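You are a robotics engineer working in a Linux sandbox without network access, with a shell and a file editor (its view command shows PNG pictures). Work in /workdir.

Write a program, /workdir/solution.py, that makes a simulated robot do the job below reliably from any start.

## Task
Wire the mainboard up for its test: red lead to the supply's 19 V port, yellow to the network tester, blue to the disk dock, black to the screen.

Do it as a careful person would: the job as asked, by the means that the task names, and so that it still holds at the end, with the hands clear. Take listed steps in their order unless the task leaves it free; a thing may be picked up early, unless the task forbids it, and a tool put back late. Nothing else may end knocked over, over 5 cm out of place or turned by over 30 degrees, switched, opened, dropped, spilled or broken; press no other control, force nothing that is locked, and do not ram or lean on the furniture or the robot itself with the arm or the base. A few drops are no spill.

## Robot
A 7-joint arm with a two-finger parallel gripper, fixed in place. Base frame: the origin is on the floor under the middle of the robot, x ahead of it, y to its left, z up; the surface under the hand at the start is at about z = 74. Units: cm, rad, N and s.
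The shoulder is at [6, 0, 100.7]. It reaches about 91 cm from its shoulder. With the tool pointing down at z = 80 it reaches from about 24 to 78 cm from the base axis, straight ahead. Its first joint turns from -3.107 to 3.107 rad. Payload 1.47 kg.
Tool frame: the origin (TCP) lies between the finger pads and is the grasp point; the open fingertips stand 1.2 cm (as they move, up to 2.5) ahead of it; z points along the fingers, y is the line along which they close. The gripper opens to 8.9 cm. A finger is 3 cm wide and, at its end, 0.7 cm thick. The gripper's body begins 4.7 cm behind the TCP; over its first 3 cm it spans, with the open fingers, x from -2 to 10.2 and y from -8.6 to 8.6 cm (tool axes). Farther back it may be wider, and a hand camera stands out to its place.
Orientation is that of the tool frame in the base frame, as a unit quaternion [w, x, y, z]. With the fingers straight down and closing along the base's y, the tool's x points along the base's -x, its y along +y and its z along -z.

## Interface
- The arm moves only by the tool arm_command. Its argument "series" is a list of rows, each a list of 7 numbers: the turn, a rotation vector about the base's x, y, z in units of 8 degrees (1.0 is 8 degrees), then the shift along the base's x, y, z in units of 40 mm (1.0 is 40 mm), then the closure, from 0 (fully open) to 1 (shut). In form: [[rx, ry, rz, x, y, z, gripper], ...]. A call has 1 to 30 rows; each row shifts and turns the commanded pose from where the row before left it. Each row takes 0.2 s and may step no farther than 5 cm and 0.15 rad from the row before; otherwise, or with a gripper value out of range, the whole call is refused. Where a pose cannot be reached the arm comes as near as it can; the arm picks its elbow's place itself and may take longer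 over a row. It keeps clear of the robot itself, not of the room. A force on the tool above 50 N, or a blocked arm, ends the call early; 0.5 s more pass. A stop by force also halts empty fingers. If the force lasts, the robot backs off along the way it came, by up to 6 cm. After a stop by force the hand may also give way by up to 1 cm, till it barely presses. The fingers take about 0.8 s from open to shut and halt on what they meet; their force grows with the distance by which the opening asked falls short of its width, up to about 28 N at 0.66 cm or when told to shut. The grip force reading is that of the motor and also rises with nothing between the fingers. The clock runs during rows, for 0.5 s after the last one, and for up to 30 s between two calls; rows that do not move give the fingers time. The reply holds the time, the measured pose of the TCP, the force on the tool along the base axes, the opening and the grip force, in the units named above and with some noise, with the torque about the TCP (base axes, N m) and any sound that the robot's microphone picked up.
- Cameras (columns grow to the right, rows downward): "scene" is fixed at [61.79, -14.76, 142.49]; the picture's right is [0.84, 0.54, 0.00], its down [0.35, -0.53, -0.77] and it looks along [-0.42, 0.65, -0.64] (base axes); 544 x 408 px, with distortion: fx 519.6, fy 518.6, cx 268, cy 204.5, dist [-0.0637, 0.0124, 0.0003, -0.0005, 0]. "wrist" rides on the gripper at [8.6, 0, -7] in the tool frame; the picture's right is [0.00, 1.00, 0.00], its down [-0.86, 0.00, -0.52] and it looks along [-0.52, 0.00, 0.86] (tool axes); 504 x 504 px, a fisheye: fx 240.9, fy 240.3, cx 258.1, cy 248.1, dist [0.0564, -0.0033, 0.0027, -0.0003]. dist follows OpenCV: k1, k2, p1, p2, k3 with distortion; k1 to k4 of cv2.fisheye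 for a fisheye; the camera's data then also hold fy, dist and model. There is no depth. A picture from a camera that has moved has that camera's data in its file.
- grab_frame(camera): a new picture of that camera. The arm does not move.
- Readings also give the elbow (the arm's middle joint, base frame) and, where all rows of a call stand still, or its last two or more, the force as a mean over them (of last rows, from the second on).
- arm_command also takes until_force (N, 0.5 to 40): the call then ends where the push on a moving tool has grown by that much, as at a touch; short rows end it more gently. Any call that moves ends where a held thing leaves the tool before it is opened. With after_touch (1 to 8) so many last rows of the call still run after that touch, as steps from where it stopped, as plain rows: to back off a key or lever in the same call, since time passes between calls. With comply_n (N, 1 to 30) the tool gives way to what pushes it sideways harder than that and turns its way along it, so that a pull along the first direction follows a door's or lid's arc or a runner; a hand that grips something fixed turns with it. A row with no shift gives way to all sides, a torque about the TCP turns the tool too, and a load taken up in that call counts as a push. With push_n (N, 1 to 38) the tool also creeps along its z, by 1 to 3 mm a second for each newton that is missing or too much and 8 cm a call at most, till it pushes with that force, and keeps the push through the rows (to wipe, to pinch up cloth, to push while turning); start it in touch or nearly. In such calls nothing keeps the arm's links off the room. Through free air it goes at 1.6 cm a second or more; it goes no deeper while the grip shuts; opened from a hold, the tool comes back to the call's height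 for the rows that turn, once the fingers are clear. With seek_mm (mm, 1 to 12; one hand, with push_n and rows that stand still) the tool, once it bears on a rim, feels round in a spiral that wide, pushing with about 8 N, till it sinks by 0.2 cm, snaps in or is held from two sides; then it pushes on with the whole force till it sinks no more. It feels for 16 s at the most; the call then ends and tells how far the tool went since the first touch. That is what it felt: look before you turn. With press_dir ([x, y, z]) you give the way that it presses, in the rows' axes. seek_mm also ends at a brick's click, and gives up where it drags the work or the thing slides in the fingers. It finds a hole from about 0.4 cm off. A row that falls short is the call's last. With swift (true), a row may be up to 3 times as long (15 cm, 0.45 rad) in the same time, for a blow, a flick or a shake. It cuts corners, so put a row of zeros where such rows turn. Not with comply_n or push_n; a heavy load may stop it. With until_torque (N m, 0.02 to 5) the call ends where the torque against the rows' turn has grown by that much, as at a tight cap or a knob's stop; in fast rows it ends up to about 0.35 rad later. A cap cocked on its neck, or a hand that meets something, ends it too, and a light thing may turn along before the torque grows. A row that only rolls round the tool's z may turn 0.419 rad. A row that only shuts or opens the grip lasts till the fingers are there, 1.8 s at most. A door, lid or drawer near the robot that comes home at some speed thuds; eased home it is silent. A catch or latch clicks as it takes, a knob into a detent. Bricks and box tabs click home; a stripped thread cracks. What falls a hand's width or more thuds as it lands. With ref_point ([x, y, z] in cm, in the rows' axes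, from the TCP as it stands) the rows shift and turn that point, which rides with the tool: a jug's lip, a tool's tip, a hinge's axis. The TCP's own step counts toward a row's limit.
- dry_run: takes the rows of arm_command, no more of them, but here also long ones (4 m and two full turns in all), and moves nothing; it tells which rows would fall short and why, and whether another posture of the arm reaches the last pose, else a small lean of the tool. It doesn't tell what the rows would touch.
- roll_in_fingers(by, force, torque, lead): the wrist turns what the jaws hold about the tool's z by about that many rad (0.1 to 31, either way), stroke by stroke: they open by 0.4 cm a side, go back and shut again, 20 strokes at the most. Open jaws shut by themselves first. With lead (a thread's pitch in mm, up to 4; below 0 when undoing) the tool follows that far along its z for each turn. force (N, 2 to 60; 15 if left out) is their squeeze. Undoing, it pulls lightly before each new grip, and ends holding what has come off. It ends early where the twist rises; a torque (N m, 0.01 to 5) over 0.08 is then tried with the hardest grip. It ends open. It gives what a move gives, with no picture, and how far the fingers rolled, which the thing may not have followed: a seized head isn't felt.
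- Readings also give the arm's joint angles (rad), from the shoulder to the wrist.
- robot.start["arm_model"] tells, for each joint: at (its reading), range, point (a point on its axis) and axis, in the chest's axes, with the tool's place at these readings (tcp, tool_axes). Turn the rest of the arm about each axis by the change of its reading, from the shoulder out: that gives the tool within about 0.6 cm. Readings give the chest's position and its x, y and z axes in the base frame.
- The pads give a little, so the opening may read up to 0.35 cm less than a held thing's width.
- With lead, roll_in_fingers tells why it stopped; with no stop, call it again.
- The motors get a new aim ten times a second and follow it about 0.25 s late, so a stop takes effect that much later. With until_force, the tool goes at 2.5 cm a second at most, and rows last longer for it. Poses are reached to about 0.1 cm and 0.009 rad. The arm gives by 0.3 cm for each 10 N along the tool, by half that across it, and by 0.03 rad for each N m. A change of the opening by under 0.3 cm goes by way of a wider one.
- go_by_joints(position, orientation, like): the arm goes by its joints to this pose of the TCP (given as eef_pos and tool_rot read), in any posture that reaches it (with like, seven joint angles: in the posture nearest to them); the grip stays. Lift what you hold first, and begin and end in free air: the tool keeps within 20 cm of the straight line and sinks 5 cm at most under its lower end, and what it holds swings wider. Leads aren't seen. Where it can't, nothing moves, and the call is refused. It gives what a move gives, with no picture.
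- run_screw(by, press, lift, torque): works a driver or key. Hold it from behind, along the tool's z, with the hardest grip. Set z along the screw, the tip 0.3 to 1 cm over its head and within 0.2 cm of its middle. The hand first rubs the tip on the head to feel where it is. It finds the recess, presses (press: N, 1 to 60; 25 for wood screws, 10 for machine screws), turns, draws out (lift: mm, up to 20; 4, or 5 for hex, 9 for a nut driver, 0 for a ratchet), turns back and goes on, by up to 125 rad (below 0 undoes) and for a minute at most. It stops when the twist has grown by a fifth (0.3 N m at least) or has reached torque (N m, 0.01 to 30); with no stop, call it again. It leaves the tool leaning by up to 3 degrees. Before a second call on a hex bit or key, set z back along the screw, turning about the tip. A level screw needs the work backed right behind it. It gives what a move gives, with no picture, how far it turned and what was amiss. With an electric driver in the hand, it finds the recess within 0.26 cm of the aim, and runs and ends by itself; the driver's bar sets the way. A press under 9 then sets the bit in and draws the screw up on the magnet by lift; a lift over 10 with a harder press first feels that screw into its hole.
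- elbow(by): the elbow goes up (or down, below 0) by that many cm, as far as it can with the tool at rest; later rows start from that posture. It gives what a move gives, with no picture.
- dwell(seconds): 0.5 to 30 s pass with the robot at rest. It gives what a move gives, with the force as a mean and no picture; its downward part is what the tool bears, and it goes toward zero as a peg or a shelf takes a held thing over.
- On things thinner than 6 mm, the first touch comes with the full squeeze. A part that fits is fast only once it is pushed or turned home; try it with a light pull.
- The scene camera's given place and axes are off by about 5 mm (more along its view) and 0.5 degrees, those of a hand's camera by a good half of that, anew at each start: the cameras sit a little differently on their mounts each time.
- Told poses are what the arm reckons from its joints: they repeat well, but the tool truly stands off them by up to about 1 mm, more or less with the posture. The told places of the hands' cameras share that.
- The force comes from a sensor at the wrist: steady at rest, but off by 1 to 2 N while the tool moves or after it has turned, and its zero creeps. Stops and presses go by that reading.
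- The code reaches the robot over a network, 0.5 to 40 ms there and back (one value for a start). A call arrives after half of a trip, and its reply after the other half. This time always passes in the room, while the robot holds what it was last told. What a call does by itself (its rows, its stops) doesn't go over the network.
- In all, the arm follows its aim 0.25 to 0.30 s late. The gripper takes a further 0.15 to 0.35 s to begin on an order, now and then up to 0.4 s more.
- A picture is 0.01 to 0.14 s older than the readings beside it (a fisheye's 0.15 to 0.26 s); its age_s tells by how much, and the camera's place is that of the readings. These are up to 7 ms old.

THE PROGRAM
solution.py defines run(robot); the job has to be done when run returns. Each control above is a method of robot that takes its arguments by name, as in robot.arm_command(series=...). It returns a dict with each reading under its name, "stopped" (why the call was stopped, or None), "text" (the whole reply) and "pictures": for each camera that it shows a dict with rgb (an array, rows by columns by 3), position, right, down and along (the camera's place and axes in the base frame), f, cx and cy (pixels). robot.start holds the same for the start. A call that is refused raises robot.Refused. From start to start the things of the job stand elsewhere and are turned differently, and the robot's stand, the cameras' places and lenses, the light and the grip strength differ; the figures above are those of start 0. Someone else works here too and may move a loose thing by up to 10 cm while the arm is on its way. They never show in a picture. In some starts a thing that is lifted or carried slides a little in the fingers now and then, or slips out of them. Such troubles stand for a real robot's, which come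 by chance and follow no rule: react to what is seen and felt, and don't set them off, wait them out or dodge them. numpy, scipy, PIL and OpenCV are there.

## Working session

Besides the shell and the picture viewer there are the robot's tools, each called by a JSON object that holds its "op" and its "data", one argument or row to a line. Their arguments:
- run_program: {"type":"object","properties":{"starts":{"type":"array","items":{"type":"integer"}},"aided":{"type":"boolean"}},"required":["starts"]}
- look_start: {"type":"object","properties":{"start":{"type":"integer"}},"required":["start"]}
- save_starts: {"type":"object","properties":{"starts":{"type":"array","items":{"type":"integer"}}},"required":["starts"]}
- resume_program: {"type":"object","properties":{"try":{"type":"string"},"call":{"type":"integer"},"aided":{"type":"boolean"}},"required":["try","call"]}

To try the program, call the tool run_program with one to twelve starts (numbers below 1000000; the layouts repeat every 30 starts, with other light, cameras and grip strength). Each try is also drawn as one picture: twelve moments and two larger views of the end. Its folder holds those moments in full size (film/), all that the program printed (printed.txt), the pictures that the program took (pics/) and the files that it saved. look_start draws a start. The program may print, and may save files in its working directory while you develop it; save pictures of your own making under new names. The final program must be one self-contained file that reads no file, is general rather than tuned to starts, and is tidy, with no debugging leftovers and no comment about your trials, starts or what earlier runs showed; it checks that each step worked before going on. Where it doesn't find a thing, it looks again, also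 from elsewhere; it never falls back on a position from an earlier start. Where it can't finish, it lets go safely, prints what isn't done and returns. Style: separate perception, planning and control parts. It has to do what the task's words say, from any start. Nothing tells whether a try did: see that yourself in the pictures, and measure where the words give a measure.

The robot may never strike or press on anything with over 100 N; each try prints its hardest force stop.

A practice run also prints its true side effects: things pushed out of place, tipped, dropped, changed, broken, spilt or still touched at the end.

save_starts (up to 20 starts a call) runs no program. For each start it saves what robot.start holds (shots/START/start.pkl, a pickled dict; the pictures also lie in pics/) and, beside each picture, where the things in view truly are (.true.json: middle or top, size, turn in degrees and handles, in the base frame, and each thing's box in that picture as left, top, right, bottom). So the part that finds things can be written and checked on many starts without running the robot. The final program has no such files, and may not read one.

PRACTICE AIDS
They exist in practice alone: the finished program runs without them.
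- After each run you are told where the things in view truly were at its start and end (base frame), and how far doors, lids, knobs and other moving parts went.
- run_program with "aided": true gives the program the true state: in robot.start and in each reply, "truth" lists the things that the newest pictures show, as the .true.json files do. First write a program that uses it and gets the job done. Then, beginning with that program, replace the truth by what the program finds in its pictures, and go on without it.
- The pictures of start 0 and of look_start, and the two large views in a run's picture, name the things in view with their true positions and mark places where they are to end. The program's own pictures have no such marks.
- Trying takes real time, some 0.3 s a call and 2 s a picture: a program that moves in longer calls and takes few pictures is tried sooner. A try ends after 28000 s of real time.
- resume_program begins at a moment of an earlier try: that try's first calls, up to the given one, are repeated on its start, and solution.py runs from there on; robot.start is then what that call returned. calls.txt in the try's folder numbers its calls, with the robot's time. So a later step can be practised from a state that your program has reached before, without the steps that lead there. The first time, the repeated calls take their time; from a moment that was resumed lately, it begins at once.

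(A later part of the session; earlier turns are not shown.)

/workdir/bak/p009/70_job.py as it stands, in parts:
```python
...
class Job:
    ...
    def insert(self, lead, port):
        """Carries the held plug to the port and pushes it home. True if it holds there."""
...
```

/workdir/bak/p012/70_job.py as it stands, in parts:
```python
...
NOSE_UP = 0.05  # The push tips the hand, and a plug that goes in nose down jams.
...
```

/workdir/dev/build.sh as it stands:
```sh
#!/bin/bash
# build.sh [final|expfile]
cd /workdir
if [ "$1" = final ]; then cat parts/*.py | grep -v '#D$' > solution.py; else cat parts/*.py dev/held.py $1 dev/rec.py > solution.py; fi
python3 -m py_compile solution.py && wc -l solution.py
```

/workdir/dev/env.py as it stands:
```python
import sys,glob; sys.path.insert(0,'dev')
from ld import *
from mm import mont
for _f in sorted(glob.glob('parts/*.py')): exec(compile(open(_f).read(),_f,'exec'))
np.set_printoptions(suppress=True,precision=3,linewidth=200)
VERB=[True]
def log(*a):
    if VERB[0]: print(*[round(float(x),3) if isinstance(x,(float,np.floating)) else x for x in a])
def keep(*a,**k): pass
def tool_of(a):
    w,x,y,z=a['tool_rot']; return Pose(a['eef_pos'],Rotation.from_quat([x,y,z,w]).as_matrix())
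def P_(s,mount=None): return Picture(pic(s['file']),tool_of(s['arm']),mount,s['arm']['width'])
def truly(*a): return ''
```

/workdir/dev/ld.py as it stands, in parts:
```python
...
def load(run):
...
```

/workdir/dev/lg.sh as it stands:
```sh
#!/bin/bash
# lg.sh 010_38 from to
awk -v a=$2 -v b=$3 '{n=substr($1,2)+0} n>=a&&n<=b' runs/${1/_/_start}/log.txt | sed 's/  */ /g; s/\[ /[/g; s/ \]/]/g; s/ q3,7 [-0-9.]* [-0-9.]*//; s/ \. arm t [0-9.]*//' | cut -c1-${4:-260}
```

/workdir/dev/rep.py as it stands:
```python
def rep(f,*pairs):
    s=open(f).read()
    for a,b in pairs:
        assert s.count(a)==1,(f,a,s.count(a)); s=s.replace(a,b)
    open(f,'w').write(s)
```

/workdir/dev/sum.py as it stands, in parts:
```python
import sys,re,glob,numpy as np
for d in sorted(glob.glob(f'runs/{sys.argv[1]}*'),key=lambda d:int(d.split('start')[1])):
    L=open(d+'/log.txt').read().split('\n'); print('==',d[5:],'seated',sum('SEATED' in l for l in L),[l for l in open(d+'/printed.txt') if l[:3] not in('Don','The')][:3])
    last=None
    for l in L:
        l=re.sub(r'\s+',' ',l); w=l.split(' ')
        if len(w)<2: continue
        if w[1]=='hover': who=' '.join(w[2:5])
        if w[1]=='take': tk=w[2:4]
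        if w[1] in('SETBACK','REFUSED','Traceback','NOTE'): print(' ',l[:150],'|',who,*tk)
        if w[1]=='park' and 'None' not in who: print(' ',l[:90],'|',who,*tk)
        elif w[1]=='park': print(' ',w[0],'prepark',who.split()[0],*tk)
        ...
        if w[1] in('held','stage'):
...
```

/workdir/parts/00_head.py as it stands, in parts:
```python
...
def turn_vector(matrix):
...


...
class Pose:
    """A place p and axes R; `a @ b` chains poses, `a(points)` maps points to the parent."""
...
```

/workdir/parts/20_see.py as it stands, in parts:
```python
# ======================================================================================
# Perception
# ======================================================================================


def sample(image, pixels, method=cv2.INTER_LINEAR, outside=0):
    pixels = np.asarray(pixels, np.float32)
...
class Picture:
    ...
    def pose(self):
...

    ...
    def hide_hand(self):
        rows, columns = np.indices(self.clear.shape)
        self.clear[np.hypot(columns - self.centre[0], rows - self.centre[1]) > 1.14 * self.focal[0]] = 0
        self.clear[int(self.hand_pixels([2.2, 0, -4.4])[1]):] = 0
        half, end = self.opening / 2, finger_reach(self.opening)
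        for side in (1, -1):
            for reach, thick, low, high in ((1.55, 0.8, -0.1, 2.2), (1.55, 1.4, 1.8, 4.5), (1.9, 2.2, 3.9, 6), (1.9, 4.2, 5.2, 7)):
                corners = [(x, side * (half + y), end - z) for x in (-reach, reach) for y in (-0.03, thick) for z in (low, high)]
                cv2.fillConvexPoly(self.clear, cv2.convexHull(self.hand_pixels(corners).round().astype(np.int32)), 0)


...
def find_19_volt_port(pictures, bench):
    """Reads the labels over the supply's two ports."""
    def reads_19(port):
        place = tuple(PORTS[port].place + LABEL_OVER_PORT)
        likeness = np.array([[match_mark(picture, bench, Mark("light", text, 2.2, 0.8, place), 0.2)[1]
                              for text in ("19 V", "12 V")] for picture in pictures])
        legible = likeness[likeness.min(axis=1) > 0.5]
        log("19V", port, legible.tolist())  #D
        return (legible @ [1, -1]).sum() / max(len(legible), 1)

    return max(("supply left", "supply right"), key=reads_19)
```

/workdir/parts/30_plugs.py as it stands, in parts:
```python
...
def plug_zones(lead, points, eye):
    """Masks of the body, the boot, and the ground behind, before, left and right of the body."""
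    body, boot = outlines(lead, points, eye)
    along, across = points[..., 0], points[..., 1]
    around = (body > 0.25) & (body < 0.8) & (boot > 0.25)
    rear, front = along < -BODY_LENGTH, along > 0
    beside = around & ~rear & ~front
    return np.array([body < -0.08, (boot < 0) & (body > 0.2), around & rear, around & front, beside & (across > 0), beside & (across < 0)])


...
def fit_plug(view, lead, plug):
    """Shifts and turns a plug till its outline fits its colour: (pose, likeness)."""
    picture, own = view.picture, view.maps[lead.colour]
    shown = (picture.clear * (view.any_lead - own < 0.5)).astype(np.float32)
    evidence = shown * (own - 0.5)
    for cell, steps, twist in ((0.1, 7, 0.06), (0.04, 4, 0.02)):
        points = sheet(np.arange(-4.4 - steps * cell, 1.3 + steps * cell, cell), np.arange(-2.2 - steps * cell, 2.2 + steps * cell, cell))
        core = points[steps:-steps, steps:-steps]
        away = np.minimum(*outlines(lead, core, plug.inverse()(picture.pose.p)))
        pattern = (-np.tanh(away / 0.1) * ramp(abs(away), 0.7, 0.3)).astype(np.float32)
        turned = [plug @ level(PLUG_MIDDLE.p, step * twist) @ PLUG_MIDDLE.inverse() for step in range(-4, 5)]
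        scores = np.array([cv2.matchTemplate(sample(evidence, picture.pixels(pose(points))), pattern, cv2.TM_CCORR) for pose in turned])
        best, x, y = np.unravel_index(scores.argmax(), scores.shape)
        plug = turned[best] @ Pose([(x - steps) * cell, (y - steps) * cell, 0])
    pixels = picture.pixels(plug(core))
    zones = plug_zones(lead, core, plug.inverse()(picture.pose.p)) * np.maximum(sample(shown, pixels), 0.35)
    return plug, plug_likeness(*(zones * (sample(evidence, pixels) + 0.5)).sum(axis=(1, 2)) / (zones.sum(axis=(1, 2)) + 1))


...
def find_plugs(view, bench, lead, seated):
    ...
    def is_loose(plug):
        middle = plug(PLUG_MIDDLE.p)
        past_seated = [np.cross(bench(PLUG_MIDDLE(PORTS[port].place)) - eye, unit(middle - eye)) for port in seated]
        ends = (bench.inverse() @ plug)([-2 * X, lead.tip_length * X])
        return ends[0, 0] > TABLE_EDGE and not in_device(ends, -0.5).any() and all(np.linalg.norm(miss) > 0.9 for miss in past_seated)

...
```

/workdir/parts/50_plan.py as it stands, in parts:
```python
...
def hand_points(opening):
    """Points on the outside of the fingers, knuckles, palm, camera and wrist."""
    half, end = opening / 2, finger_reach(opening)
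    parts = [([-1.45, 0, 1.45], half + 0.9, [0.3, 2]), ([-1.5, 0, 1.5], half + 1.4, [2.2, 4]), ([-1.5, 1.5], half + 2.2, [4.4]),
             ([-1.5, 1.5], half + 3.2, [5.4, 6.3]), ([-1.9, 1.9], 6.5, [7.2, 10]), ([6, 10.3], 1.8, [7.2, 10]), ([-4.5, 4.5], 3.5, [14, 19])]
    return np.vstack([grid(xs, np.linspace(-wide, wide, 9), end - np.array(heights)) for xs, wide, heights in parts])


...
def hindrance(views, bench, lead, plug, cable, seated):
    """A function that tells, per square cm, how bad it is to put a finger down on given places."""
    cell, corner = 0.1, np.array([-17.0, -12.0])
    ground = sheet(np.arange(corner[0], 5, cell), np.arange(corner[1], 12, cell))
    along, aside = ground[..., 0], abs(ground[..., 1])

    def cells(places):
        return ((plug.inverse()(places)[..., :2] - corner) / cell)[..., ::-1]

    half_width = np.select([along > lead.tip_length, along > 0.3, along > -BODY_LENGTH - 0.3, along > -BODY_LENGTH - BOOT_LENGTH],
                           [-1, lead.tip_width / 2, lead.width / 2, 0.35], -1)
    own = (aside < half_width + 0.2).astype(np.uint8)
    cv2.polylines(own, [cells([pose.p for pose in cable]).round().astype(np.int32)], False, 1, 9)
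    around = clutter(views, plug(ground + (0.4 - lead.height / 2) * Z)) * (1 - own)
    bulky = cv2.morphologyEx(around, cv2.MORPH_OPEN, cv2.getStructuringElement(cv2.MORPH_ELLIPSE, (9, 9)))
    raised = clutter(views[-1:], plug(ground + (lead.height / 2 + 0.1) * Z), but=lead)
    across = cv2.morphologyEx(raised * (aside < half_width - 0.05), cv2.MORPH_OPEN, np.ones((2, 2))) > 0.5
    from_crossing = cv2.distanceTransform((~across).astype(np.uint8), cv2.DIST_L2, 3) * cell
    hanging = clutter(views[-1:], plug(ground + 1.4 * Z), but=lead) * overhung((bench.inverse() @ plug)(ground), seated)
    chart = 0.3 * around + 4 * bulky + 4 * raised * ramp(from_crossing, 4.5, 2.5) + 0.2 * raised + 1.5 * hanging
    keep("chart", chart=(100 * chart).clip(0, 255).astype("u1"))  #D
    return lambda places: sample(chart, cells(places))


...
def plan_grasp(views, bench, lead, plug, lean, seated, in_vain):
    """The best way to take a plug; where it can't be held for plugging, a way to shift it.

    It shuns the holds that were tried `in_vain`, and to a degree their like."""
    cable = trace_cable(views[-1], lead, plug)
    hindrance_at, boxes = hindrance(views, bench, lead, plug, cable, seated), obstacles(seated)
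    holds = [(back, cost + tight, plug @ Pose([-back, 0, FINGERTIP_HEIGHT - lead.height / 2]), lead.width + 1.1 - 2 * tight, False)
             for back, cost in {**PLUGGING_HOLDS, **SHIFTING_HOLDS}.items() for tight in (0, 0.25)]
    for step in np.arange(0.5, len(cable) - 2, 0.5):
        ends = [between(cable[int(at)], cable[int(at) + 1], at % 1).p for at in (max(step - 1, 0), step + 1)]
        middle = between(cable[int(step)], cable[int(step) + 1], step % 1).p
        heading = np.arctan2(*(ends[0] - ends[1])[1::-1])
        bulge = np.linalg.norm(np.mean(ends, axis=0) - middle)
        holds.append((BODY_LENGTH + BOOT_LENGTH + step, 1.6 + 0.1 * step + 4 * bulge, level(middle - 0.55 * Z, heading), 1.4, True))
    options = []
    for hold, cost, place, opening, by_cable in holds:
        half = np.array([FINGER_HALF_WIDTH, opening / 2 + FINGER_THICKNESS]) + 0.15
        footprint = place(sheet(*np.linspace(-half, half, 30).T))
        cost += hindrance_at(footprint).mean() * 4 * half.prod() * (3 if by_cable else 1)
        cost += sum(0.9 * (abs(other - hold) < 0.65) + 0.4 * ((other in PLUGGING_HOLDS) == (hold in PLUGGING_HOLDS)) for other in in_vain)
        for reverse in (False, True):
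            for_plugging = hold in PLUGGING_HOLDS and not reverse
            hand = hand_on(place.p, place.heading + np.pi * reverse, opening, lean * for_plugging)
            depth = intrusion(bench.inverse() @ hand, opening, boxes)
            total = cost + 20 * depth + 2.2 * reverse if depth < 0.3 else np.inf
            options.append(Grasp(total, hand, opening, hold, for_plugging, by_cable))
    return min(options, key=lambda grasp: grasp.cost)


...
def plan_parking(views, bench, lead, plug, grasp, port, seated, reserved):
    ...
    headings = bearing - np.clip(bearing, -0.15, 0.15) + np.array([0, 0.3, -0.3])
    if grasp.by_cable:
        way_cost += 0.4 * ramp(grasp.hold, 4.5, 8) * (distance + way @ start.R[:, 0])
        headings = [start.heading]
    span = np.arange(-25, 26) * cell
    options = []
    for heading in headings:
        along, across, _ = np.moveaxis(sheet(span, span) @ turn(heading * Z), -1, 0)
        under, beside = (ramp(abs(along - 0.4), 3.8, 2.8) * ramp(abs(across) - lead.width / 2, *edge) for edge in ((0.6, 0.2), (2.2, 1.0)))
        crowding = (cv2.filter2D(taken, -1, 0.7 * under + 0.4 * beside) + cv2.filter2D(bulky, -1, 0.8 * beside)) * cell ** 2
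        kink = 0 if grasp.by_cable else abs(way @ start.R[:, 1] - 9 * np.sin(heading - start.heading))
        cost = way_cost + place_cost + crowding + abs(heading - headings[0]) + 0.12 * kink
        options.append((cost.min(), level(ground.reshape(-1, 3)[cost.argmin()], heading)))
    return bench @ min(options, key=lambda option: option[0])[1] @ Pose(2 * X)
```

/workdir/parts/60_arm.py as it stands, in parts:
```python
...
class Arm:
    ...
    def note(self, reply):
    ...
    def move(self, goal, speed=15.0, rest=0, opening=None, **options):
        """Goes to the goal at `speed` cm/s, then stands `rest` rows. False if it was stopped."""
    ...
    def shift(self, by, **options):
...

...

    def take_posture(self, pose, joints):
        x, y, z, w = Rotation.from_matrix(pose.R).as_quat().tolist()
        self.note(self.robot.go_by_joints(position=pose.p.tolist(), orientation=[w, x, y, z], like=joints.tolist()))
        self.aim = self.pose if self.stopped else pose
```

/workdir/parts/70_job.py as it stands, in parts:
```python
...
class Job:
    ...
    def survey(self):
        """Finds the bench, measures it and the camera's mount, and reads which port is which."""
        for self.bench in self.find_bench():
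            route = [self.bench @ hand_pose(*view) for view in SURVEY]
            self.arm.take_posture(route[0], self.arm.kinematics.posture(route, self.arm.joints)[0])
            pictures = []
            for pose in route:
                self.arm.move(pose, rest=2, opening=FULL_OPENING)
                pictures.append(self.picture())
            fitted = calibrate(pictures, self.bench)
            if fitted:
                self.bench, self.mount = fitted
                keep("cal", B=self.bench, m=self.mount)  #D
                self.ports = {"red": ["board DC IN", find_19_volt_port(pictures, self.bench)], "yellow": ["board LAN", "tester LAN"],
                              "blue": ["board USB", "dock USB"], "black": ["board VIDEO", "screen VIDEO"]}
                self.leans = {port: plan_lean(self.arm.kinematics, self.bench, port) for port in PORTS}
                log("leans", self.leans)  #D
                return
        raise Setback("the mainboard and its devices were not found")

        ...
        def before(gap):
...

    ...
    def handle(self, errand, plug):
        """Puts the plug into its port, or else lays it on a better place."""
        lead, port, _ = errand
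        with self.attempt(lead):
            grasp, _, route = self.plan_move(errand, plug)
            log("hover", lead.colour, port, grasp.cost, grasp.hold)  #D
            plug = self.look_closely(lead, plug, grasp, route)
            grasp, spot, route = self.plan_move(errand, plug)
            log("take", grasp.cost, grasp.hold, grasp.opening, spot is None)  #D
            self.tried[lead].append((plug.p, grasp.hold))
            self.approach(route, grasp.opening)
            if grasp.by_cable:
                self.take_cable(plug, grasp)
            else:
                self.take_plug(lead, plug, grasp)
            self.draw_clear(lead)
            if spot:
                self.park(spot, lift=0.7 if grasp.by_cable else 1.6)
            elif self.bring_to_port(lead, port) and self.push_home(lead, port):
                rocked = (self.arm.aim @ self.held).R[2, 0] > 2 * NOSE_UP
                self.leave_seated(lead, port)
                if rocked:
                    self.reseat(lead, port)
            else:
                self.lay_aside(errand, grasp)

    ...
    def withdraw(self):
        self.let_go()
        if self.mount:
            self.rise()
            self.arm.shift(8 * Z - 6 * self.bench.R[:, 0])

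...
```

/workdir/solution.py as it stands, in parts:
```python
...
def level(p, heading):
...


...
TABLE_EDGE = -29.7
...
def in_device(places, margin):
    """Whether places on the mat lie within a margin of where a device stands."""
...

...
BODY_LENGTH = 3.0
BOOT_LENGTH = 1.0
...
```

```bash
cd /workdir && dev/lg.sh 018_300018 5 28 170; cat dev/exp4.py
```

```text
[5] cand blue [-9.768 -11.042] 29 0.964 
[5] close 0.964 [0.089 0.189 0.] 
[5] take 0.289 1.9 2.7 True
[6] d [-0.04 0.24 0.03] p [48.39 -19.82 84.66] F [-0.1 0.1 0.2] M [-0.01 -0.02 0.01] w 2.73 
[7] d [0. 0. -6.4] p [48.37 -19.82 78.27] F [0.3 -0.1 0.2] M [0.02 0.04 0.01] w 2.67 {'until_force': 4} 
[8] d [0. 0. -1.6] p [48.43 -19.86 76.92] F [-0.8 -0. 1.9] M [-0.02 -0.09 -0.01] w 2.67 {'until_force': 3} stopped in row 10: force
[9] d [0. 0. 0.13] p [48.42 -19.85 77.03] F [-0.3 -0. 0.3] M [0. -0.04 -0.02] w 2.73 
[10] d [0. 0. 0.] p [48.42 -19.85 77.05] F [0. -0.1 0.1] M [-0.01 -0.01 -0.03] w 1.68 
[11] d [0. 0. 0.] p [48.36 -19.83 77.] F [0.1 -0.2 0.6] M [0. -0.07 -0.02] w 1.68 
[12] held [-1.888 0. 2.547] 1.68 [0.27 0.41] 
[13] d [0. 0. 5.] p [48.36 -19.85 81.96] F [-0.4 0.2 -0.2] M [-0.04 -0.05 -0.03] w 1.68 
[14] d [4.94 -1.29 -0.09] p [53.3 -21.13 81.84] F [-0.8 0.5 -0.4] M [-0.08 -0.11 -0.01] w 1.68 
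[15] d [0. 0. -3.14] p [53.28 -21.12 78.72] F [-0.5 0.1 -0.5] M [-0.05 -0.11 -0.01] w 1.68 
[16] stage dock USB [0.45 0.41] 
[17] d [2.3 0. 0.] p [55.63 -21.06 78.73] F [-0.8 0.4 -0.4] M [-0.05 -0.12 -0.01] w 1.68 
[18] d [2.4 0. 0.] p [56.99 -21.09 78.75] F [-0.2 -0.2 -0.3] M [-0.01 0.04 -0.01] w 1.65 {'until_force': 5} stopped in row 12: force
[18] touch -0.117
[19] d [0. 0. 0.] p [57.98 -21.18 79.09] F [-9.2 -0.6 1.2] M [0.08 -0.04 -0.01] w 1.65 {'push_n': 15, 'seek_mm': 6} the tool went since the first touch: [0.75, 0.66, 0.33
[19] seek 0.204 snap
[20] d [0. 0. 0.] p [57.98 -21.18 79.09] F [-0.4 -0.2 -0.2] M [0.08 -0.04 -0.01] w 1.65 
[21] d [-0.14 -0. 0.] p [57.97 -21.17 79.08] F [2.5 -1.5 -1.3] M [0.13 -0.07 -0.04] w 1.65 
[21] pull 2.862
[22] d [0.14 0. 0.] p [57.97 -21.17 79.09] F [0.1 -0.7 -0.1] M [0.12 -0.08 -0.02] w 1.65 
[22] SEATED dock USB [-0.211 0.078 -0.054]
[23] d [0. 0. 0.] p [57.98 -21.18 79.09] F [0.2 -0.3 -0.] M [0.02 0.05 0.] w 2.4 
[24] d [0.65 -0.27 5.96] p [58.63 -21.41 84.98] F [0. 0. -0.1] M [-0.01 -0. -0.01] w 2.4 
[25] d [-4.85 0.27 4.46] p [53.75 -21.21 89.52] F [0.4 -0.1 0.] M [0.03 0.07 -0.01] w 2.4 
[26] d [0. 0. 0.] p [53.73 -21.16 89.51] F [0.4 -0.4 0.3] M [0.06 0.06 -0.01] w 4.53 
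[27] share dock USB 1.0 
[28] d [-6. -0.01 8.] p [47.8 -21.17 97.49] F [0.1 -0.6 -0.2] M [0.08 0.02 -0.01] w 4.53 
[28] cpu 2.892

# ---- experiment: plugs gripped with a pitch error (first attempt at each port)
_tp=Job.take_plug; _h=Job.handle
def _handle(self,errand,plug):
    self._port=errand.port; _h(self,errand,plug); self._port=None
_done=set()
def _take(self,lead,plug,grasp):
    if self._port and grasp.for_plugging and self._port not in _done:
        k=int(abs(self.bench.p[0])*1000)%4
        a=np.radians([12,-8,17,-13][(len(_done)+len(_done)//4+k)%4]); _done.add(self._port)
        c=Pose(grasp.hand([0,0,2.5]),plug.R)
        grasp=grasp._replace(hand=(c@Pose(R=turn(-a*Y))@c.inverse()@grasp.hand).shifted((1.3*abs(np.sin(a))-0.08)*Z))
        log('NOTE pitch',self._port,round(np.degrees(a)))
    _tp(self,lead,plug,grasp)
Job.take_plug=_take; Job.handle=_handle
```

```bash
cd /workdir && cat > dev/t14.py <<'E'
exec(open('dev/env.py').read())
import pickle
A=[]
for d in glob.glob('runs/01[47]*'):
    if int(d.split('start')[1])%30==8: continue
    st,rec,notes=pickle.load(open(d+'/rec.pkl','rb')); B=Pose(*notes[0][2]['B'])
    for l in open(d+'/log.txt'):
        if ' SEATED ' in l:
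            n=int(l.split()[0][1:-1]); T=tool_of(rec[n-1][2])
            A.append(turn_vector(B.R.T@T.R@np.diag([-1,1,-1])))
A=np.array(A); print(len(A)); print(np.percentile(np.c_[A,np.linalg.norm(A,axis=1)],[0,2,10,50,90,98,100],axis=0))
E
python3 dev/t14.py; python3 - <<'E'
import sys; sys.path.insert(0,'/workdir/dev')
from rep import rep
rep('/workdir/parts/70_job.py',('''                rocked = (self.arm.aim @ self.held).R[2, 0] > 2 * NOSE_UP
''','''                askew = np.linalg.norm(turn_vector(self.bench.R.T @ self.arm.aim.R @ self.held.R)) > 0.09
'''),('if rocked:','if askew:'))
E
dev/build.sh dev/exp4.py
```

```text
168
[[-0.047 -0.045 -0.012  0.002]
 [-0.031 -0.039 -0.006  0.003]
 [-0.018 -0.025 -0.003  0.006]
 [ 0.003 -0.008  0.001  0.019]
 [ 0.02   0.005  0.006  0.035]
 [ 0.032  0.022  0.011  0.044]
 [ 0.037  0.048  0.026  0.055]]
1367 solution.py
```

{"op": "run_program", "data": {
  "starts": [63,67,76],
  "aided": true
}}

```text
start 63: the program ran to its end; ended at 475 s after 308 calls; force stops 0; side effects: none; picture: runs/019_start63/film.png
truly, at the start (base frame, cm): red lead middle [21.3, 42.5, 74.3]; red plug middle [27.2, 52.2, 74.5], turned -47.0 degrees; red plug middle [31.4, 47.7, 74.5], turned -47.0 degrees; yellow lead middle [25.5, 33.9, 74.3]; yellow plug middle [33.7, 41.9, 74.6], turned -61.0 degrees; yellow plug middle [36.7, 36.5, 74.6], turned -61.0 degrees; blue lead middle [35.9, 22.7, 74.2]; blue plug middle [42.0, 32.3, 74.4], turned -49.0 degrees; blue plug middle [46.1, 27.6, 74.4], turned -49.0 degrees; black lead middle [44.9, 9.1, 74.3]; black plug middle [47.1, 20.2, 74.5], turned -27.0 degrees; black plug middle [52.6, 17.4, 74.5], turned -27.0 degrees; red tape gun middle [11.5, 59.5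, 76.9], turned 55.0 degrees; brown carton right bottom flap middle [-10.4, 64.6, 74.4], turned to -0.0 degrees (shut 90.0, open 0.0); brown carton back bottom flap middle [-13.1, 66.8, 75.1], turned to 0.0 degrees (shut 90.0, open 0.0); brown carton right wall middle [-4.7, 70.2, 74.4], turned to 2.0 degrees (shut 90.0, open 0.0)
truly, at the end (base frame, cm): red lead middle [28.0, 40.2, 75.4]; red plug middle [28.5, 53.9, 76.4], turned -45.0 degrees; red plug middle [38.7, 43.6, 76.5], turned -44.0 degrees; yellow lead middle [30.2, 39.7, 77.0]; yellow plug middle [41.8, 40.8, 76.6], turned -45.0 degrees; blue lead middle [41.0, 26.3, 75.2]; blue plug middle [44.6, 37.7, 76.5], turned -44.0 degrees; blue plug middle [52.6, 29.8, 76.4], turned -45.0 degrees; black lead middle [46.8, 23.0, 76.9]; black plug middle [47.6, 34.7, 76.6], turned -45.0 degrees; black plug middle [58.8, 27.1, 81.2], turned -45.0 degrees; red tape gun middle [11.5, 59.5, 76.9], turned 55.0 degrees; hinge box middle [11.5, 80.1, 75.2], turned 45.0 degrees; brown carton right wall middle [-4.7, 70.2, 74.4], turned to 2.0 degrees (shut 90.0, open 0.0); brown carton right top flap middle [0.9, 75.9, 74.4], turned to -0.0 degrees (shut 90.0, open 0.0); brown carton right bottom flap middle [-10.4, 64.6, 74.4], turned to -0.0 degrees (shut 90.0, open 0.0)
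truly, parts that move: brown carton right bottom flap turns from 90 (shut) to 0 (open) degrees: -0 at the start, -0 to -0 on the way, -0 at the end; brown carton back bottom flap turns from 90 (shut) to 0 (open) degrees: 0 at the start, 0 to 0 on the way, 0 at the end; brown carton right wall turns from 90 (shut) to 0 (open) degrees: 2 at the start, 2 to 2 on the way, 2 at the end; brown carton right top flap turns from 90 (shut) to 0 (open) degrees: -0 at the start, -0 to -0 on the way, -0 at the end; brown carton back top flap turns from 90 (shut) to 0 (open) degrees: 0 at the start, 0 to 0 on the way, 0 at the end; brown carton back wall turns from 90 (shut) to 0 (open) degrees: 178 at the start, 178 to 178 on the way, 178 at the end
The red lead: something is in the fingers' way.
Done: the red lead joins board DC IN and supply left.
Done: the yellow lead joins board LAN and tester LAN.
Done: the blue lead joins board USB and dock USB.
Done: the black lead joins board VIDEO and screen VIDEO.

start 67: the program ran to its end; ended at 444 s after 302 calls; force stops 0; side effects: none; picture: runs/019_start67/film.png
truly, at the start (base frame, cm): red lead middle [22.2, 46.3, 74.3]; red plug middle [29.1, 55.3, 74.5], turned -54.0 degrees; red plug middle [32.7, 50.3, 74.5], turned -54.0 degrees; yellow lead middle [30.5, 37.4, 74.3]; yellow plug middle [37.8, 46.4, 74.6], turned -55.0 degrees; yellow plug middle [41.3, 41.3, 74.6], turned -55.0 degrees; blue lead middle [45.4, 33.6, 74.2]; blue plug middle [50.0, 43.9, 74.4], turned -40.0 degrees; blue plug middle [54.8, 40.0, 74.4], turned -40.0 degrees; black lead middle [45.5, 22.5, 74.3]; black plug middle [55.2, 28.4, 74.5], turned -75.0 degrees; black plug middle [56.8, 22.4, 74.5], turned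 -75.0 degrees
truly, at the end (base frame, cm): red lead middle [33.2, 48.5, 75.2]; red plug middle [35.5, 61.0, 76.3], turned -45.0 degrees; red plug middle [45.8, 50.8, 76.5], turned -46.0 degrees; yellow lead middle [37.6, 46.2, 76.7]; yellow plug middle [48.8, 47.8, 76.6], turned -45.0 degrees; blue lead middle [48.1, 33.3, 75.3]; blue plug middle [51.7, 44.8, 76.6], turned -45.0 degrees; blue plug middle [59.6, 36.9, 76.4], turned -45.0 degrees; black lead middle [54.0, 30.0, 76.6]; black plug middle [54.7, 41.8, 76.6], turned -45.0 degrees; black plug middle [65.8, 34.2, 81.1], turned -45.0 degrees; red tape gun middle [18.6, 66.5, 76.9], turned 55.0 degrees; hinge box middle [18.6, 87.2, 75.2], turned 45.0 degrees; brown carton right wall middle [2.4, 77.3, 74.4], turned to 2.0 degrees (shut 90.0, open 0.0); brown carton right top flap middle [8.0, 82.9, 74.4], turned to -0.0 degrees (shut 90.0, open 0.0); brown carton right bottom flap middle [-3.3, 71.6, 74.4], turned to -0.0 degrees (shut 90.0, open 0.0)
truly, parts that move: brown carton right top flap turns from 90 (shut) to 0 (open) degrees: -0 at the start, -0 to -0 on the way, -0 at the end; brown carton right wall turns from 90 (shut) to 0 (open) degrees: 2 at the start, 2 to 2 on the way, 2 at the end; brown carton right bottom flap turns from 90 (shut) to 0 (open) degrees: -0 at the start, -0 to -0 on the way, -0 at the end
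The yellow lead: something else is between the fingers.
Done: the red lead joins board DC IN and supply left.
Done: the yellow lead joins board LAN and tester LAN.
Done: the blue lead joins board USB and dock USB.
Done: the black lead joins board VIDEO and screen VIDEO.

start 76: the program ran to its end; ended at 458 s after 302 calls; force stops 0; side effects: none; picture: runs/019_start76/film.png
truly, at the start (base frame, cm): red lead middle [23.8, 40.1, 74.3]; red plug middle [29.2, 50.1, 74.5], turned -45.0 degrees; red plug middle [33.6, 45.7, 74.5], turned -45.0 degrees; yellow lead middle [33.8, 31.6, 74.3]; yellow plug middle [39.4, 41.7, 74.6], turned -45.0 degrees; yellow plug middle [43.8, 37.3, 74.6], turned -45.0 degrees; blue lead middle [41.1, 19.8, 74.2]; blue plug middle [48.0, 28.8, 74.4], turned -54.0 degrees; blue plug middle [51.7, 23.8, 74.4], turned -54.0 degrees; black lead middle [51.7, 19.0, 74.3]; black plug middle [59.5, 27.4, 74.5], turned -64.0 degrees; black plug middle [62.3, 21.9, 74.5], turned -64.0 degrees
truly, at the end (base frame, cm): red lead middle [33.4, 41.3, 75.3]; red plug middle [35.5, 53.9, 76.4], turned -45.0 degrees; red plug middle [45.8, 43.7, 76.6], turned -45.0 degrees; yellow lead middle [37.4, 39.5, 76.7]; yellow plug middle [42.8, 50.4, 81.4], turned -46.0 degrees; yellow plug middle [48.9, 40.8, 76.5], turned -45.0 degrees; blue lead middle [48.1, 26.3, 75.2]; blue plug middle [51.7, 37.7, 76.6], turned -45.0 degrees; blue plug middle [59.7, 29.8, 76.4], turned -45.0 degrees; black lead middle [54.5, 22.6, 76.8]; black plug middle [54.7, 34.7, 76.6], turned -45.0 degrees; black plug middle [65.8, 27.1, 81.1], turned -45.0 degrees; red tape gun middle [18.6, 59.5, 76.9], turned 55.0 degrees; hinge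 box middle [18.6, 80.1, 75.2], turned 45.0 degrees; brown carton right wall middle [2.4, 70.2, 74.4], turned to 2.0 degrees (shut 90.0, open 0.0); brown carton right top flap middle [8.0, 75.9, 74.4], turned to -0.0 degrees (shut 90.0, open 0.0)
truly, parts that move: brown carton right wall turns from 90 (shut) to 0 (open) degrees: 2 at the start, 2 to 2 on the way, 2 at the end; brown carton right bottom flap turns from 90 (shut) to 0 (open) degrees: -0 at the start, -0 to -0 on the way, -0 at the end; brown carton right top flap turns from 90 (shut) to 0 (open) degrees: -0 at the start, -0 to -0 on the way, -0 at the end; brown carton back wall turns from 90 (shut) to 0 (open) degrees: 178 at the start, 178 to 178 on the way, 178 at the end; brown carton back top flap turns from 90 (shut) to 0 (open) degrees: 0 at the start, 0 to 0 on the way, 0 at the end
Done: the red lead joins board DC IN and supply left.
Done: the yellow lead joins board LAN and tester LAN.
Done: the blue lead joins board USB and dock USB.
Done: the black lead joins board VIDEO and screen VIDEO.
```

```bash
cd /workdir && python3 dev/sum.py 019 | grep -v " park \|draw clear\| held \| stage " | cut -c1-100; python3 dev/seat.py 019; cat dev/seat.py; python3 - <<'E'
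import pickle
for s in (63,67):
    st,rec,notes=pickle.load(open(f'runs/019_start{s}/rec.pkl','rb'))
    o=[o for n,k,o in rec if n=='grab_frame'][-1]
    print(s,[(t['centre'],t['yaw']) for t in o['truth'] if t['name']=='yellow plug'])
E
```

```text
== 019_start63 seated 8 []
  [19] NOTE pitch tester LAN 17 | yellow tester LAN 0.085 1.9
  [35] NOTE pitch supply left -13 | red supply left 0.788 1.9
  [37] SETBACK something is in the fingers' way | red supply left 0.788 1.9
  [45] NOTE pitch board DC IN 12 | red board DC 1.099 1.9
  [142] NOTE pitch board LAN -8 | yellow board LAN 0.385 1.9
  [170] NOTE pitch board USB -13 | blue board USB 0.0 1.9
  [197] NOTE pitch dock USB 12 | blue dock USB 0.0 1.9
  [223] NOTE pitch board VIDEO -8 | black board VIDEO 0.0 1.9
  [250] NOTE pitch screen VIDEO 17 | black screen VIDEO 0.0 1.9
== 019_start67 seated 8 []
  [19] NOTE pitch supply left -8 | red supply left 1.609 1.9
  [45] NOTE pitch board DC IN 17 | red board DC 1.448 1.9
  [72] NOTE pitch board LAN -13 | yellow board LAN 0.165 1.9
  [98] NOTE pitch tester LAN 12 | yellow tester LAN 1.487 2.2
  [105] SETBACK something else is between the fingers | yellow tester LAN 1.487 2.2
  [141] NOTE pitch dock USB 17 | blue dock USB 0.0 1.9
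  [170] NOTE pitch board USB -13 | blue board USB 0.454 2.2
  [197] NOTE pitch screen VIDEO 12 | black screen VIDEO 0.0 1.9
  [241] NOTE pitch board VIDEO -8 | black board VIDEO 0.0 1.9
== 019_start76 seated 9 []
  [20] NOTE pitch board DC IN -8 | red board DC 0.036 1.9
  [47] NOTE pitch supply left 17 | red supply left 0.467 1.9
  [73] NOTE pitch tester LAN -13 | yellow tester LAN 0.357 1.9
  [85] seek 0.33 
  [88] NOTE rock -0.15 0.111 snap true: d[ 0.01 -0.02 -0.25] yaw 0 tilt 98 h 2.0 | yellow tester LAN
  [96] NOTE reseat tester LAN 0.0 | yellow tester LAN 0.357 1.9
  [103] seek -0.096 
  [118] NOTE pitch board LAN 12 | yellow board LAN 0.352 1.9
  [145] NOTE pitch board VIDEO 17 | black board VIDEO 0.0 1.9
  [162] NOTE pitch board USB -13 | blue board USB 0.0 1.9
  [188] NOTE pitch dock USB 12 | blue dock USB 0.608 1.9
  [215] NOTE pitch screen VIDEO -8 | black screen VIDEO 0.0 1.9
019_start63 board DC IN 60 65 [-0.12 -0.12 -0.06] -43.0 94
exec(open('dev/env.py').read())
for d in sorted(glob.glob(f'runs/{sys.argv[1]}*')):
    st,rec,notes,sh=load(d); B=Pose(*notes[0][2]['B'])
    seat=[(int(l[1:l.index(']')]),l.split('SEATED ')[1].split(' [')[0]) for l in open(d+'/log.txt') if 'SEATED' in l]
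    for n,port in seat:
        last=None
        for i in sh:
            if i<n or not sh[i]['truth']: continue
            for t in sh[i]['truth']:
                if 'plug' not in t['name']: continue
                e=B.inverse()(t['centre'])-PORTS[port].place+(4-t['size'][2]/2)*X
                if np.linalg.norm(e)<1.6:
                    v=np.r_[e,(t['yaw']+45)/20,(t.get('tilt',90)-90)/20]
                    if (last is None and abs(v).max()>.17) or (last is not None and abs(v-last).max()>.14): print(d[5:],port,n,i,e.round(2),t['yaw'],t.get('tilt'))
                    last=v
63 [([35.7, 50.5, 81.4], -45.0), ([41.8, 40.8, 76.6], -45.0)]
67 [([42.8, 57.5, 81.4], -45.0), ([48.8, 47.8, 76.6], -45.0)]
```

```bash
cd /workdir && grep -l REFUSED runs/*/log.txt; python3 - <<'E'
import sys; sys.path.insert(0,'/workdir/dev')
from rep import rep
rep('parts/60_arm.py',('''    def take_posture(self, pose, joints):
        x, y, z, w = Rotation.from_matrix(pose.R).as_quat().tolist()
        self.note(self.robot.go_by_joints(position=pose.p.tolist(), orientation=[w, x, y, z], like=joints.tolist()))
''','''    def take_posture(self, pose, joints):
        """Goes to a pose in free air by the joints, or in a straight line if that is refused."""
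        x, y, z, w = Rotation.from_matrix(pose.R).as_quat().tolist()
        try:
            self.note(self.robot.go_by_joints(position=pose.p.tolist(), orientation=[w, x, y, z], like=joints.tolist()))
        except self.robot.Refused:
            log("NOTE refused")  #D
            self.move(pose)
'''))
rep('parts/20_see.py',('''    """Reads the labels over the supply's two ports."""''','''    """Reads the labels over the supply's two ports; None if they can't be told apart."""'''),
('''    return max(("supply left", "supply right"), key=reads_19)
''','''    (worse, _), (better, port) = sorted((reads_19(port), port) for port in ("supply left", "supply right"))
    return port if better - worse > 0.02 else None
'''))
rep('parts/70_job.py',('''            if fitted:
                self.bench, self.mount = fitted
''','''            supply = fitted and find_19_volt_port(pictures, fitted[0])
            if supply:
                self.bench, self.mount = fitted
'''),('find_19_volt_port(pictures, self.bench)]','supply]'),
('"the mainboard and its devices were not found"','"the mainboard, its devices and their labels were not made out"'),
('self.arm.shift(8 * Z - 6 * self.bench.R[:, 0])','self.arm.shift(8 * Z - 2 * self.bench.R[:, 0])'))
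E
dev/build.sh final; python3 - <<'E'
import ast,re,collections
s=open('/workdir/solution.py').read(); t=ast.parse(s)
words=collections.Counter(re.findall(r'[A-Za-z_]\w*',s))
for n in ast.walk(t):
    if isinstance(n,(ast.FunctionDef,ast.ClassDef)) and words[n.name]<2 and not n.name.startswith('__'): print('unused def',n.name)
    if isinstance(n,ast.FunctionDef):
        loads={x.id for x in ast.walk(n) if isinstance(x,ast.Name) and isinstance(x.ctx,ast.Load)}
        st={x.id for x in ast.walk(n) if isinstance(x,ast.Name) and isinstance(x.ctx,ast.Store)}|{a.arg for a in n.args.args}
        if st-loads-{'_','self'}: print(n.name,st-loads-{'_','self'})
loads={x.id for x in ast.walk(t) if isinstance(x,ast.Name) and isinstance(x.ctx,ast.Load)}
top={x.id for n in t.body if isinstance(n,ast.Assign) for x in ast.walk(n.targets[0]) if isinstance(x,ast.Name)}|{(a.asname or a.name) for n in t.body if isinstance(n,(ast.Import,ast.ImportFrom)) for a in n.names}
print('unused top',top-loads)
import builtins
allst={x.id for x in ast.walk(t) if isinstance(x,ast.Name) and isinstance(x.ctx,ast.Store)}|{x.arg for x in ast.walk(t) if isinstance(x,ast.arg)}|{x.name for x in ast.walk(t) if isinstance(x,(ast.FunctionDef,ast.ClassDef,ast.ExceptHandler))}|top|set(dir(builtins))
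print('undefined',loads-allst)
print('long lines',[(i+1,len(l)) for i,l in enumerate(s.split('\n')) if len(l)>130])
print(re.findall(r'.*(?:truth|truly|\blog\("|keep\(|open\(|start \d|#D).*',s))
E
sed -n '/^class Setback/,$p' solution.py | sed -n '1,30p;225,330p'
```

```text
1265 solution.py
unused def run
unused top set()
undefined set()
long lines [(214, 131), (440, 139), (454, 138), (459, 136), (510, 134), (633, 141), (705, 131), (712, 132), (718, 138), (768, 139), (853, 139), (966, 133)]
[]
class Setback(Exception):
    """A step didn't work."""


TRAVEL_HEIGHT = 15.5
HOVER = 8.0
INSPECTION_OPENING = 4.5
SURE = 0.62
LOOKOUTS = [(-9, 0, 20), (-8, 13, 17), (-8, -13, 17), (-15, 6, 16), (-15, -6, 16), (-6, 20, 16), (-6, -20, 16)]
SURVEY = [((-9, 0, 20), -0.2, 0.05), ((-9, 16, 14), 0, 0.3), ((-9, 12, 12), -0.5, 0.3), ((-9, 0, 11), 0, 0.5), ((-9, -12, 14), -0.45, 0.3)]

# A seated plug as it looked from above, and the arm's posture for that picture.
Seat = namedtuple("Seat", "lead picture joints")

# What is to be done with a loose plug: its port, and whether it is due there or only in the way.
Errand = namedtuple("Errand", "lead port due")


class Job:
    def __init__(self, robot):
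        self.robot = robot
        self.arm = Arm(robot)
        self.bench = self.mount = self.held = None
        self.ports = {}
        self.leans = {}
        self.seated = {}
        self.unsure = []
        self.views = []
        self.tried = {lead: [] for lead in LEADS}

        stage = before(3.5 + PORTS[port].place[0])
        for pose in (self.arm.aim @ self.held, stage):
            if not self.carry(Pose([*pose.p[:2], height], pose.R), speed=8):
                return False
        self.carry(stage, speed=6, rest=2)
        self.carry(before(1.2), speed=4)
        self.carry(before(-lead.tip_length - 0.3), speed=0.8, until_force=5)
        return True

    def push_home(self, lead, port, latched=False):
        """Pushes the held plug in, rocking it if need be. True if it holds; if not, it is drawn out again.

        A plug snaps as it comes home, unless it is `latched` already."""
        arm, inward = self.arm, self.bench.R[:, 0]
        home = self.bench @ Pose(PORTS[port].place)

        def gap():
            return (home.p - arm.pose(self.held.p)) @ inward

        def is_home():
            return "snap" in arm.sounds or (latched and gap() < 0.3)

        arm.press(inward, 15, seek_mm=6)
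        for force, rock in ((12, -0.15), (12, -0.15), (20, 0)):
            if is_home() or gap() > lead.tip_length - 0.25:
                break
            arm.press(inward, force, home @ Pose(R=turn(rock * Y)) @ home.inverse() @ arm.aim)
        arm.grip(0)
        if is_home() and self.resists_pull(inward):
            return True
        arm.shift(-(4 + PORTS[port].place[0]) * inward, speed=2)
        return False

    def resists_pull(self, inward):
        """Tries the plug with a light pull, and eases off as soon as it resists."""
        arm = self.arm
        start, force = arm.aim, arm.force
        for _ in range(3):
            arm.shift(-0.14 * inward, rest=3)
            resists = (arm.force - force) @ inward > 1.2
            if resists:
                break
        arm.move(start)
        return resists and "pop" not in arm.sounds

    def leave_seated(self, lead, port):
        """Lets go, and notes from above how the plug sits."""
        self.let_go()
        self.rise()
        self.arm.grip(INSPECTION_OPENING, rest=2)
        picture = self.picture()
        if seated_share(View(picture, self.bench), self.bench, lead, port) < 0.3:
            raise Setback("the plug didn't stay in its port")
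        self.seated[port] = Seat(lead, picture, self.arm.joints)

    def lay_aside(self, errand, grasp):
        self.park(self.free_place(errand, self.arm.aim @ self.held, grasp))

    @contextmanager
    def attempt(self, lead):
        """Ends with the plug let go, whether the steps inside work or not."""
        self.arm.sounds = ""
        try:
            yield
        except (Setback, self.robot.Refused) as reason:
            print(f"The {lead.colour} lead: {reason}.")
        self.let_go()

    def handle(self, errand, plug):
        """Puts the plug into its port, or else lays it on a better place."""
        lead, port, _ = errand
        with self.attempt(lead):
            grasp, _, route = self.plan_move(errand, plug)
            plug = self.look_closely(lead, plug, grasp, route)
            grasp, spot, route = self.plan_move(errand, plug)
            self.tried[lead].append((plug.p, grasp.hold))
            self.approach(route, grasp.opening)
            if grasp.by_cable:
                self.take_cable(plug, grasp)
            else:
                self.take_plug(lead, plug, grasp)
            self.draw_clear(lead)
            if spot:
                self.park(spot, lift=0.7 if grasp.by_cable else 1.6)
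            elif self.bring_to_port(lead, port) and self.push_home(lead, port):
                askew = np.linalg.norm(turn_vector(self.bench.R.T @ self.arm.aim.R @ self.held.R)) > 0.09
                self.leave_seated(lead, port)
                if askew:
                    self.reseat(lead, port)
            else:
                self.lay_aside(errand, grasp)

    def reseat(self, lead, port, drift=0.0):
        """Takes a fresh hold of a plug that may sit badly in its port and pushes it straight home."""
        plug, opening = self.bench @ Pose(PORTS[port].place + drift * X), lead.width + 1.0
        hand = hand_on(plug([-2.2, 0, -lead.height / 2]), plug.heading, opening, self.leans[port])
        grasp = Grasp(0, hand, opening, 2.2, True, False)
        with self.attempt(lead):
            self.approach([hand.shifted(6 * Z), hand], opening)
            self.take_plug(lead, plug, grasp)
            del self.seated[port]
            if self.push_home(lead, port, latched=True):
                self.leave_seated(lead, port)
            else:
                self.lay_aside(Errand(lead, port, True), grasp)
```

```bash
cd /workdir && cp solution.py /tmp/before.py && python3 - <<'E'
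import sys; sys.path.insert(0,'/workdir/dev')
from rep import rep
rep('parts/20_see.py',('''((1.55, 0.8, -0.1, 2.2), (1.55, 1.4, 1.8, 4.5), (1.9, 2.2, 3.9, 6), (1.9, 4.2, 5.2, 7)):''','''((1.55, 0.8, -0.1, 2.2), (1.55, 1.4, 1.8, 4.5),
                                            (1.9, 2.2, 3.9, 6), (1.9, 4.2, 5.2, 7)):'''))
rep('parts/30_plugs.py',('around & rear, around & front, beside & (across > 0)','''
                     around & rear, around & front, beside & (across > 0)'''),
('1.3 + steps * cell, cell), np.arange(-2.2','''1.3 + steps * cell, cell),
                       np.arange(-2.2'''),
('pattern, cv2.TM_CCORR) for pose in turned])','''pattern, cv2.TM_CCORR)
                           for pose in turned])'''),
('''return ends[0, 0] > TABLE_EDGE and not in_device(ends, -0.5).any() and all(np.linalg.norm(miss) > 0.9 for miss in past_seated)''',
'''return (ends[0, 0] > TABLE_EDGE and not in_device(ends, -0.5).any()
                and all(np.linalg.norm(miss) > 0.9 for miss in past_seated))'''))
rep('parts/50_plan.py',('''along > -BODY_LENGTH - 0.3, along > -BODY_LENGTH - BOOT_LENGTH],''','''along > -BODY_LENGTH - 0.3,
                            along > -BODY_LENGTH - BOOT_LENGTH],'''),
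('''1.6 + 0.1 * step + 4 * bulge, level(''','''1.6 + 0.1 * step + 4 * bulge,
                      level('''),
('''half + 1.4, [2.2, 4]), ([-1.5, 1.5], half + 2.2, [4.4]),
             ([-1.5, 1.5], half + 3.2, [5.4, 6.3]), ([-1.9''','''half + 1.4, [2.2, 4]),
             ([-1.5, 1.5], half + 2.2, [4.4]), ([-1.5, 1.5], half + 3.2, [5.4, 6.3]),
             ([-1.9'''),
('''lead.width / 2, *edge) for edge in''','''lead.width / 2, *edge)
                         for edge in'''))
rep('parts/70_job.py',('''-0.5, 0.3), ((-9, 0, 11)''','''-0.5, 0.3),
          ((-9, 0, 11)'''),
('''LOOKOUTS = [''','''
# Where the hand looks from, in the bench frame: places for seeking plugs, and
# (place, heading, lean) for measuring the ports.
LOOKOUTS = ['''),
('''class Setback(Exception):''','''# ======================================================================================
# The job
# ======================================================================================


class Setback(Exception):'''))
E
sed -i 's/ *$//' parts/*.py; dev/build.sh final; awk 'length>130{print FILENAME":"FNR": "$0}' solution.py; python3 -c "
import ast;print(ast.dump(ast.parse(open('/tmp/before.py').read()))==ast.dump(ast.parse(open('solution.py').read())))"
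```

```text
1283 solution.py
solution.py:712:     holds = [(back, cost + tight, plug @ Pose([-back, 0, FINGERTIP_HEIGHT - lead.height / 2]), lead.width + 1.1 - 2 * tight, False)
solution.py:726:         cost += sum(0.9 * (abs(other - hold) < 0.65) + 0.4 * ((other in PLUGGING_HOLDS) == (hold in PLUGGING_HOLDS)) for other in in_vain)
solution.py:984:         reserved = [port for lead in LEADS[:LEADS.index(errand.lead) + 1] for port in self.ports[lead.colour] if port != errand.port]
True
```

```bash
cd /workdir && python3 - <<'E'
import sys; sys.path.insert(0,'/workdir/dev')
from rep import rep
rep('parts/50_plan.py',('''lead.height / 2]), lead.width + 1.1''','''lead.height / 2]),
              lead.width + 1.1'''),(''' for other in in_vain)''','''
                    for other in in_vain)'''))
rep('parts/70_job.py',('''+ 1] for port in self.ports''','''+ 1]
                    for port in self.ports'''))
E
dev/build.sh final; python3 -c "
import ast;print(ast.dump(ast.parse(open('/tmp/before.py').read()))==ast.dump(ast.parse(open('solution.py').read())))"; cp -r parts bak/p020; cp solution.py bak/final020.py; md5sum solution.py
```

```text
1286 solution.py
True
2d039560d34465b0685e6b0de375992d  solution.py
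```

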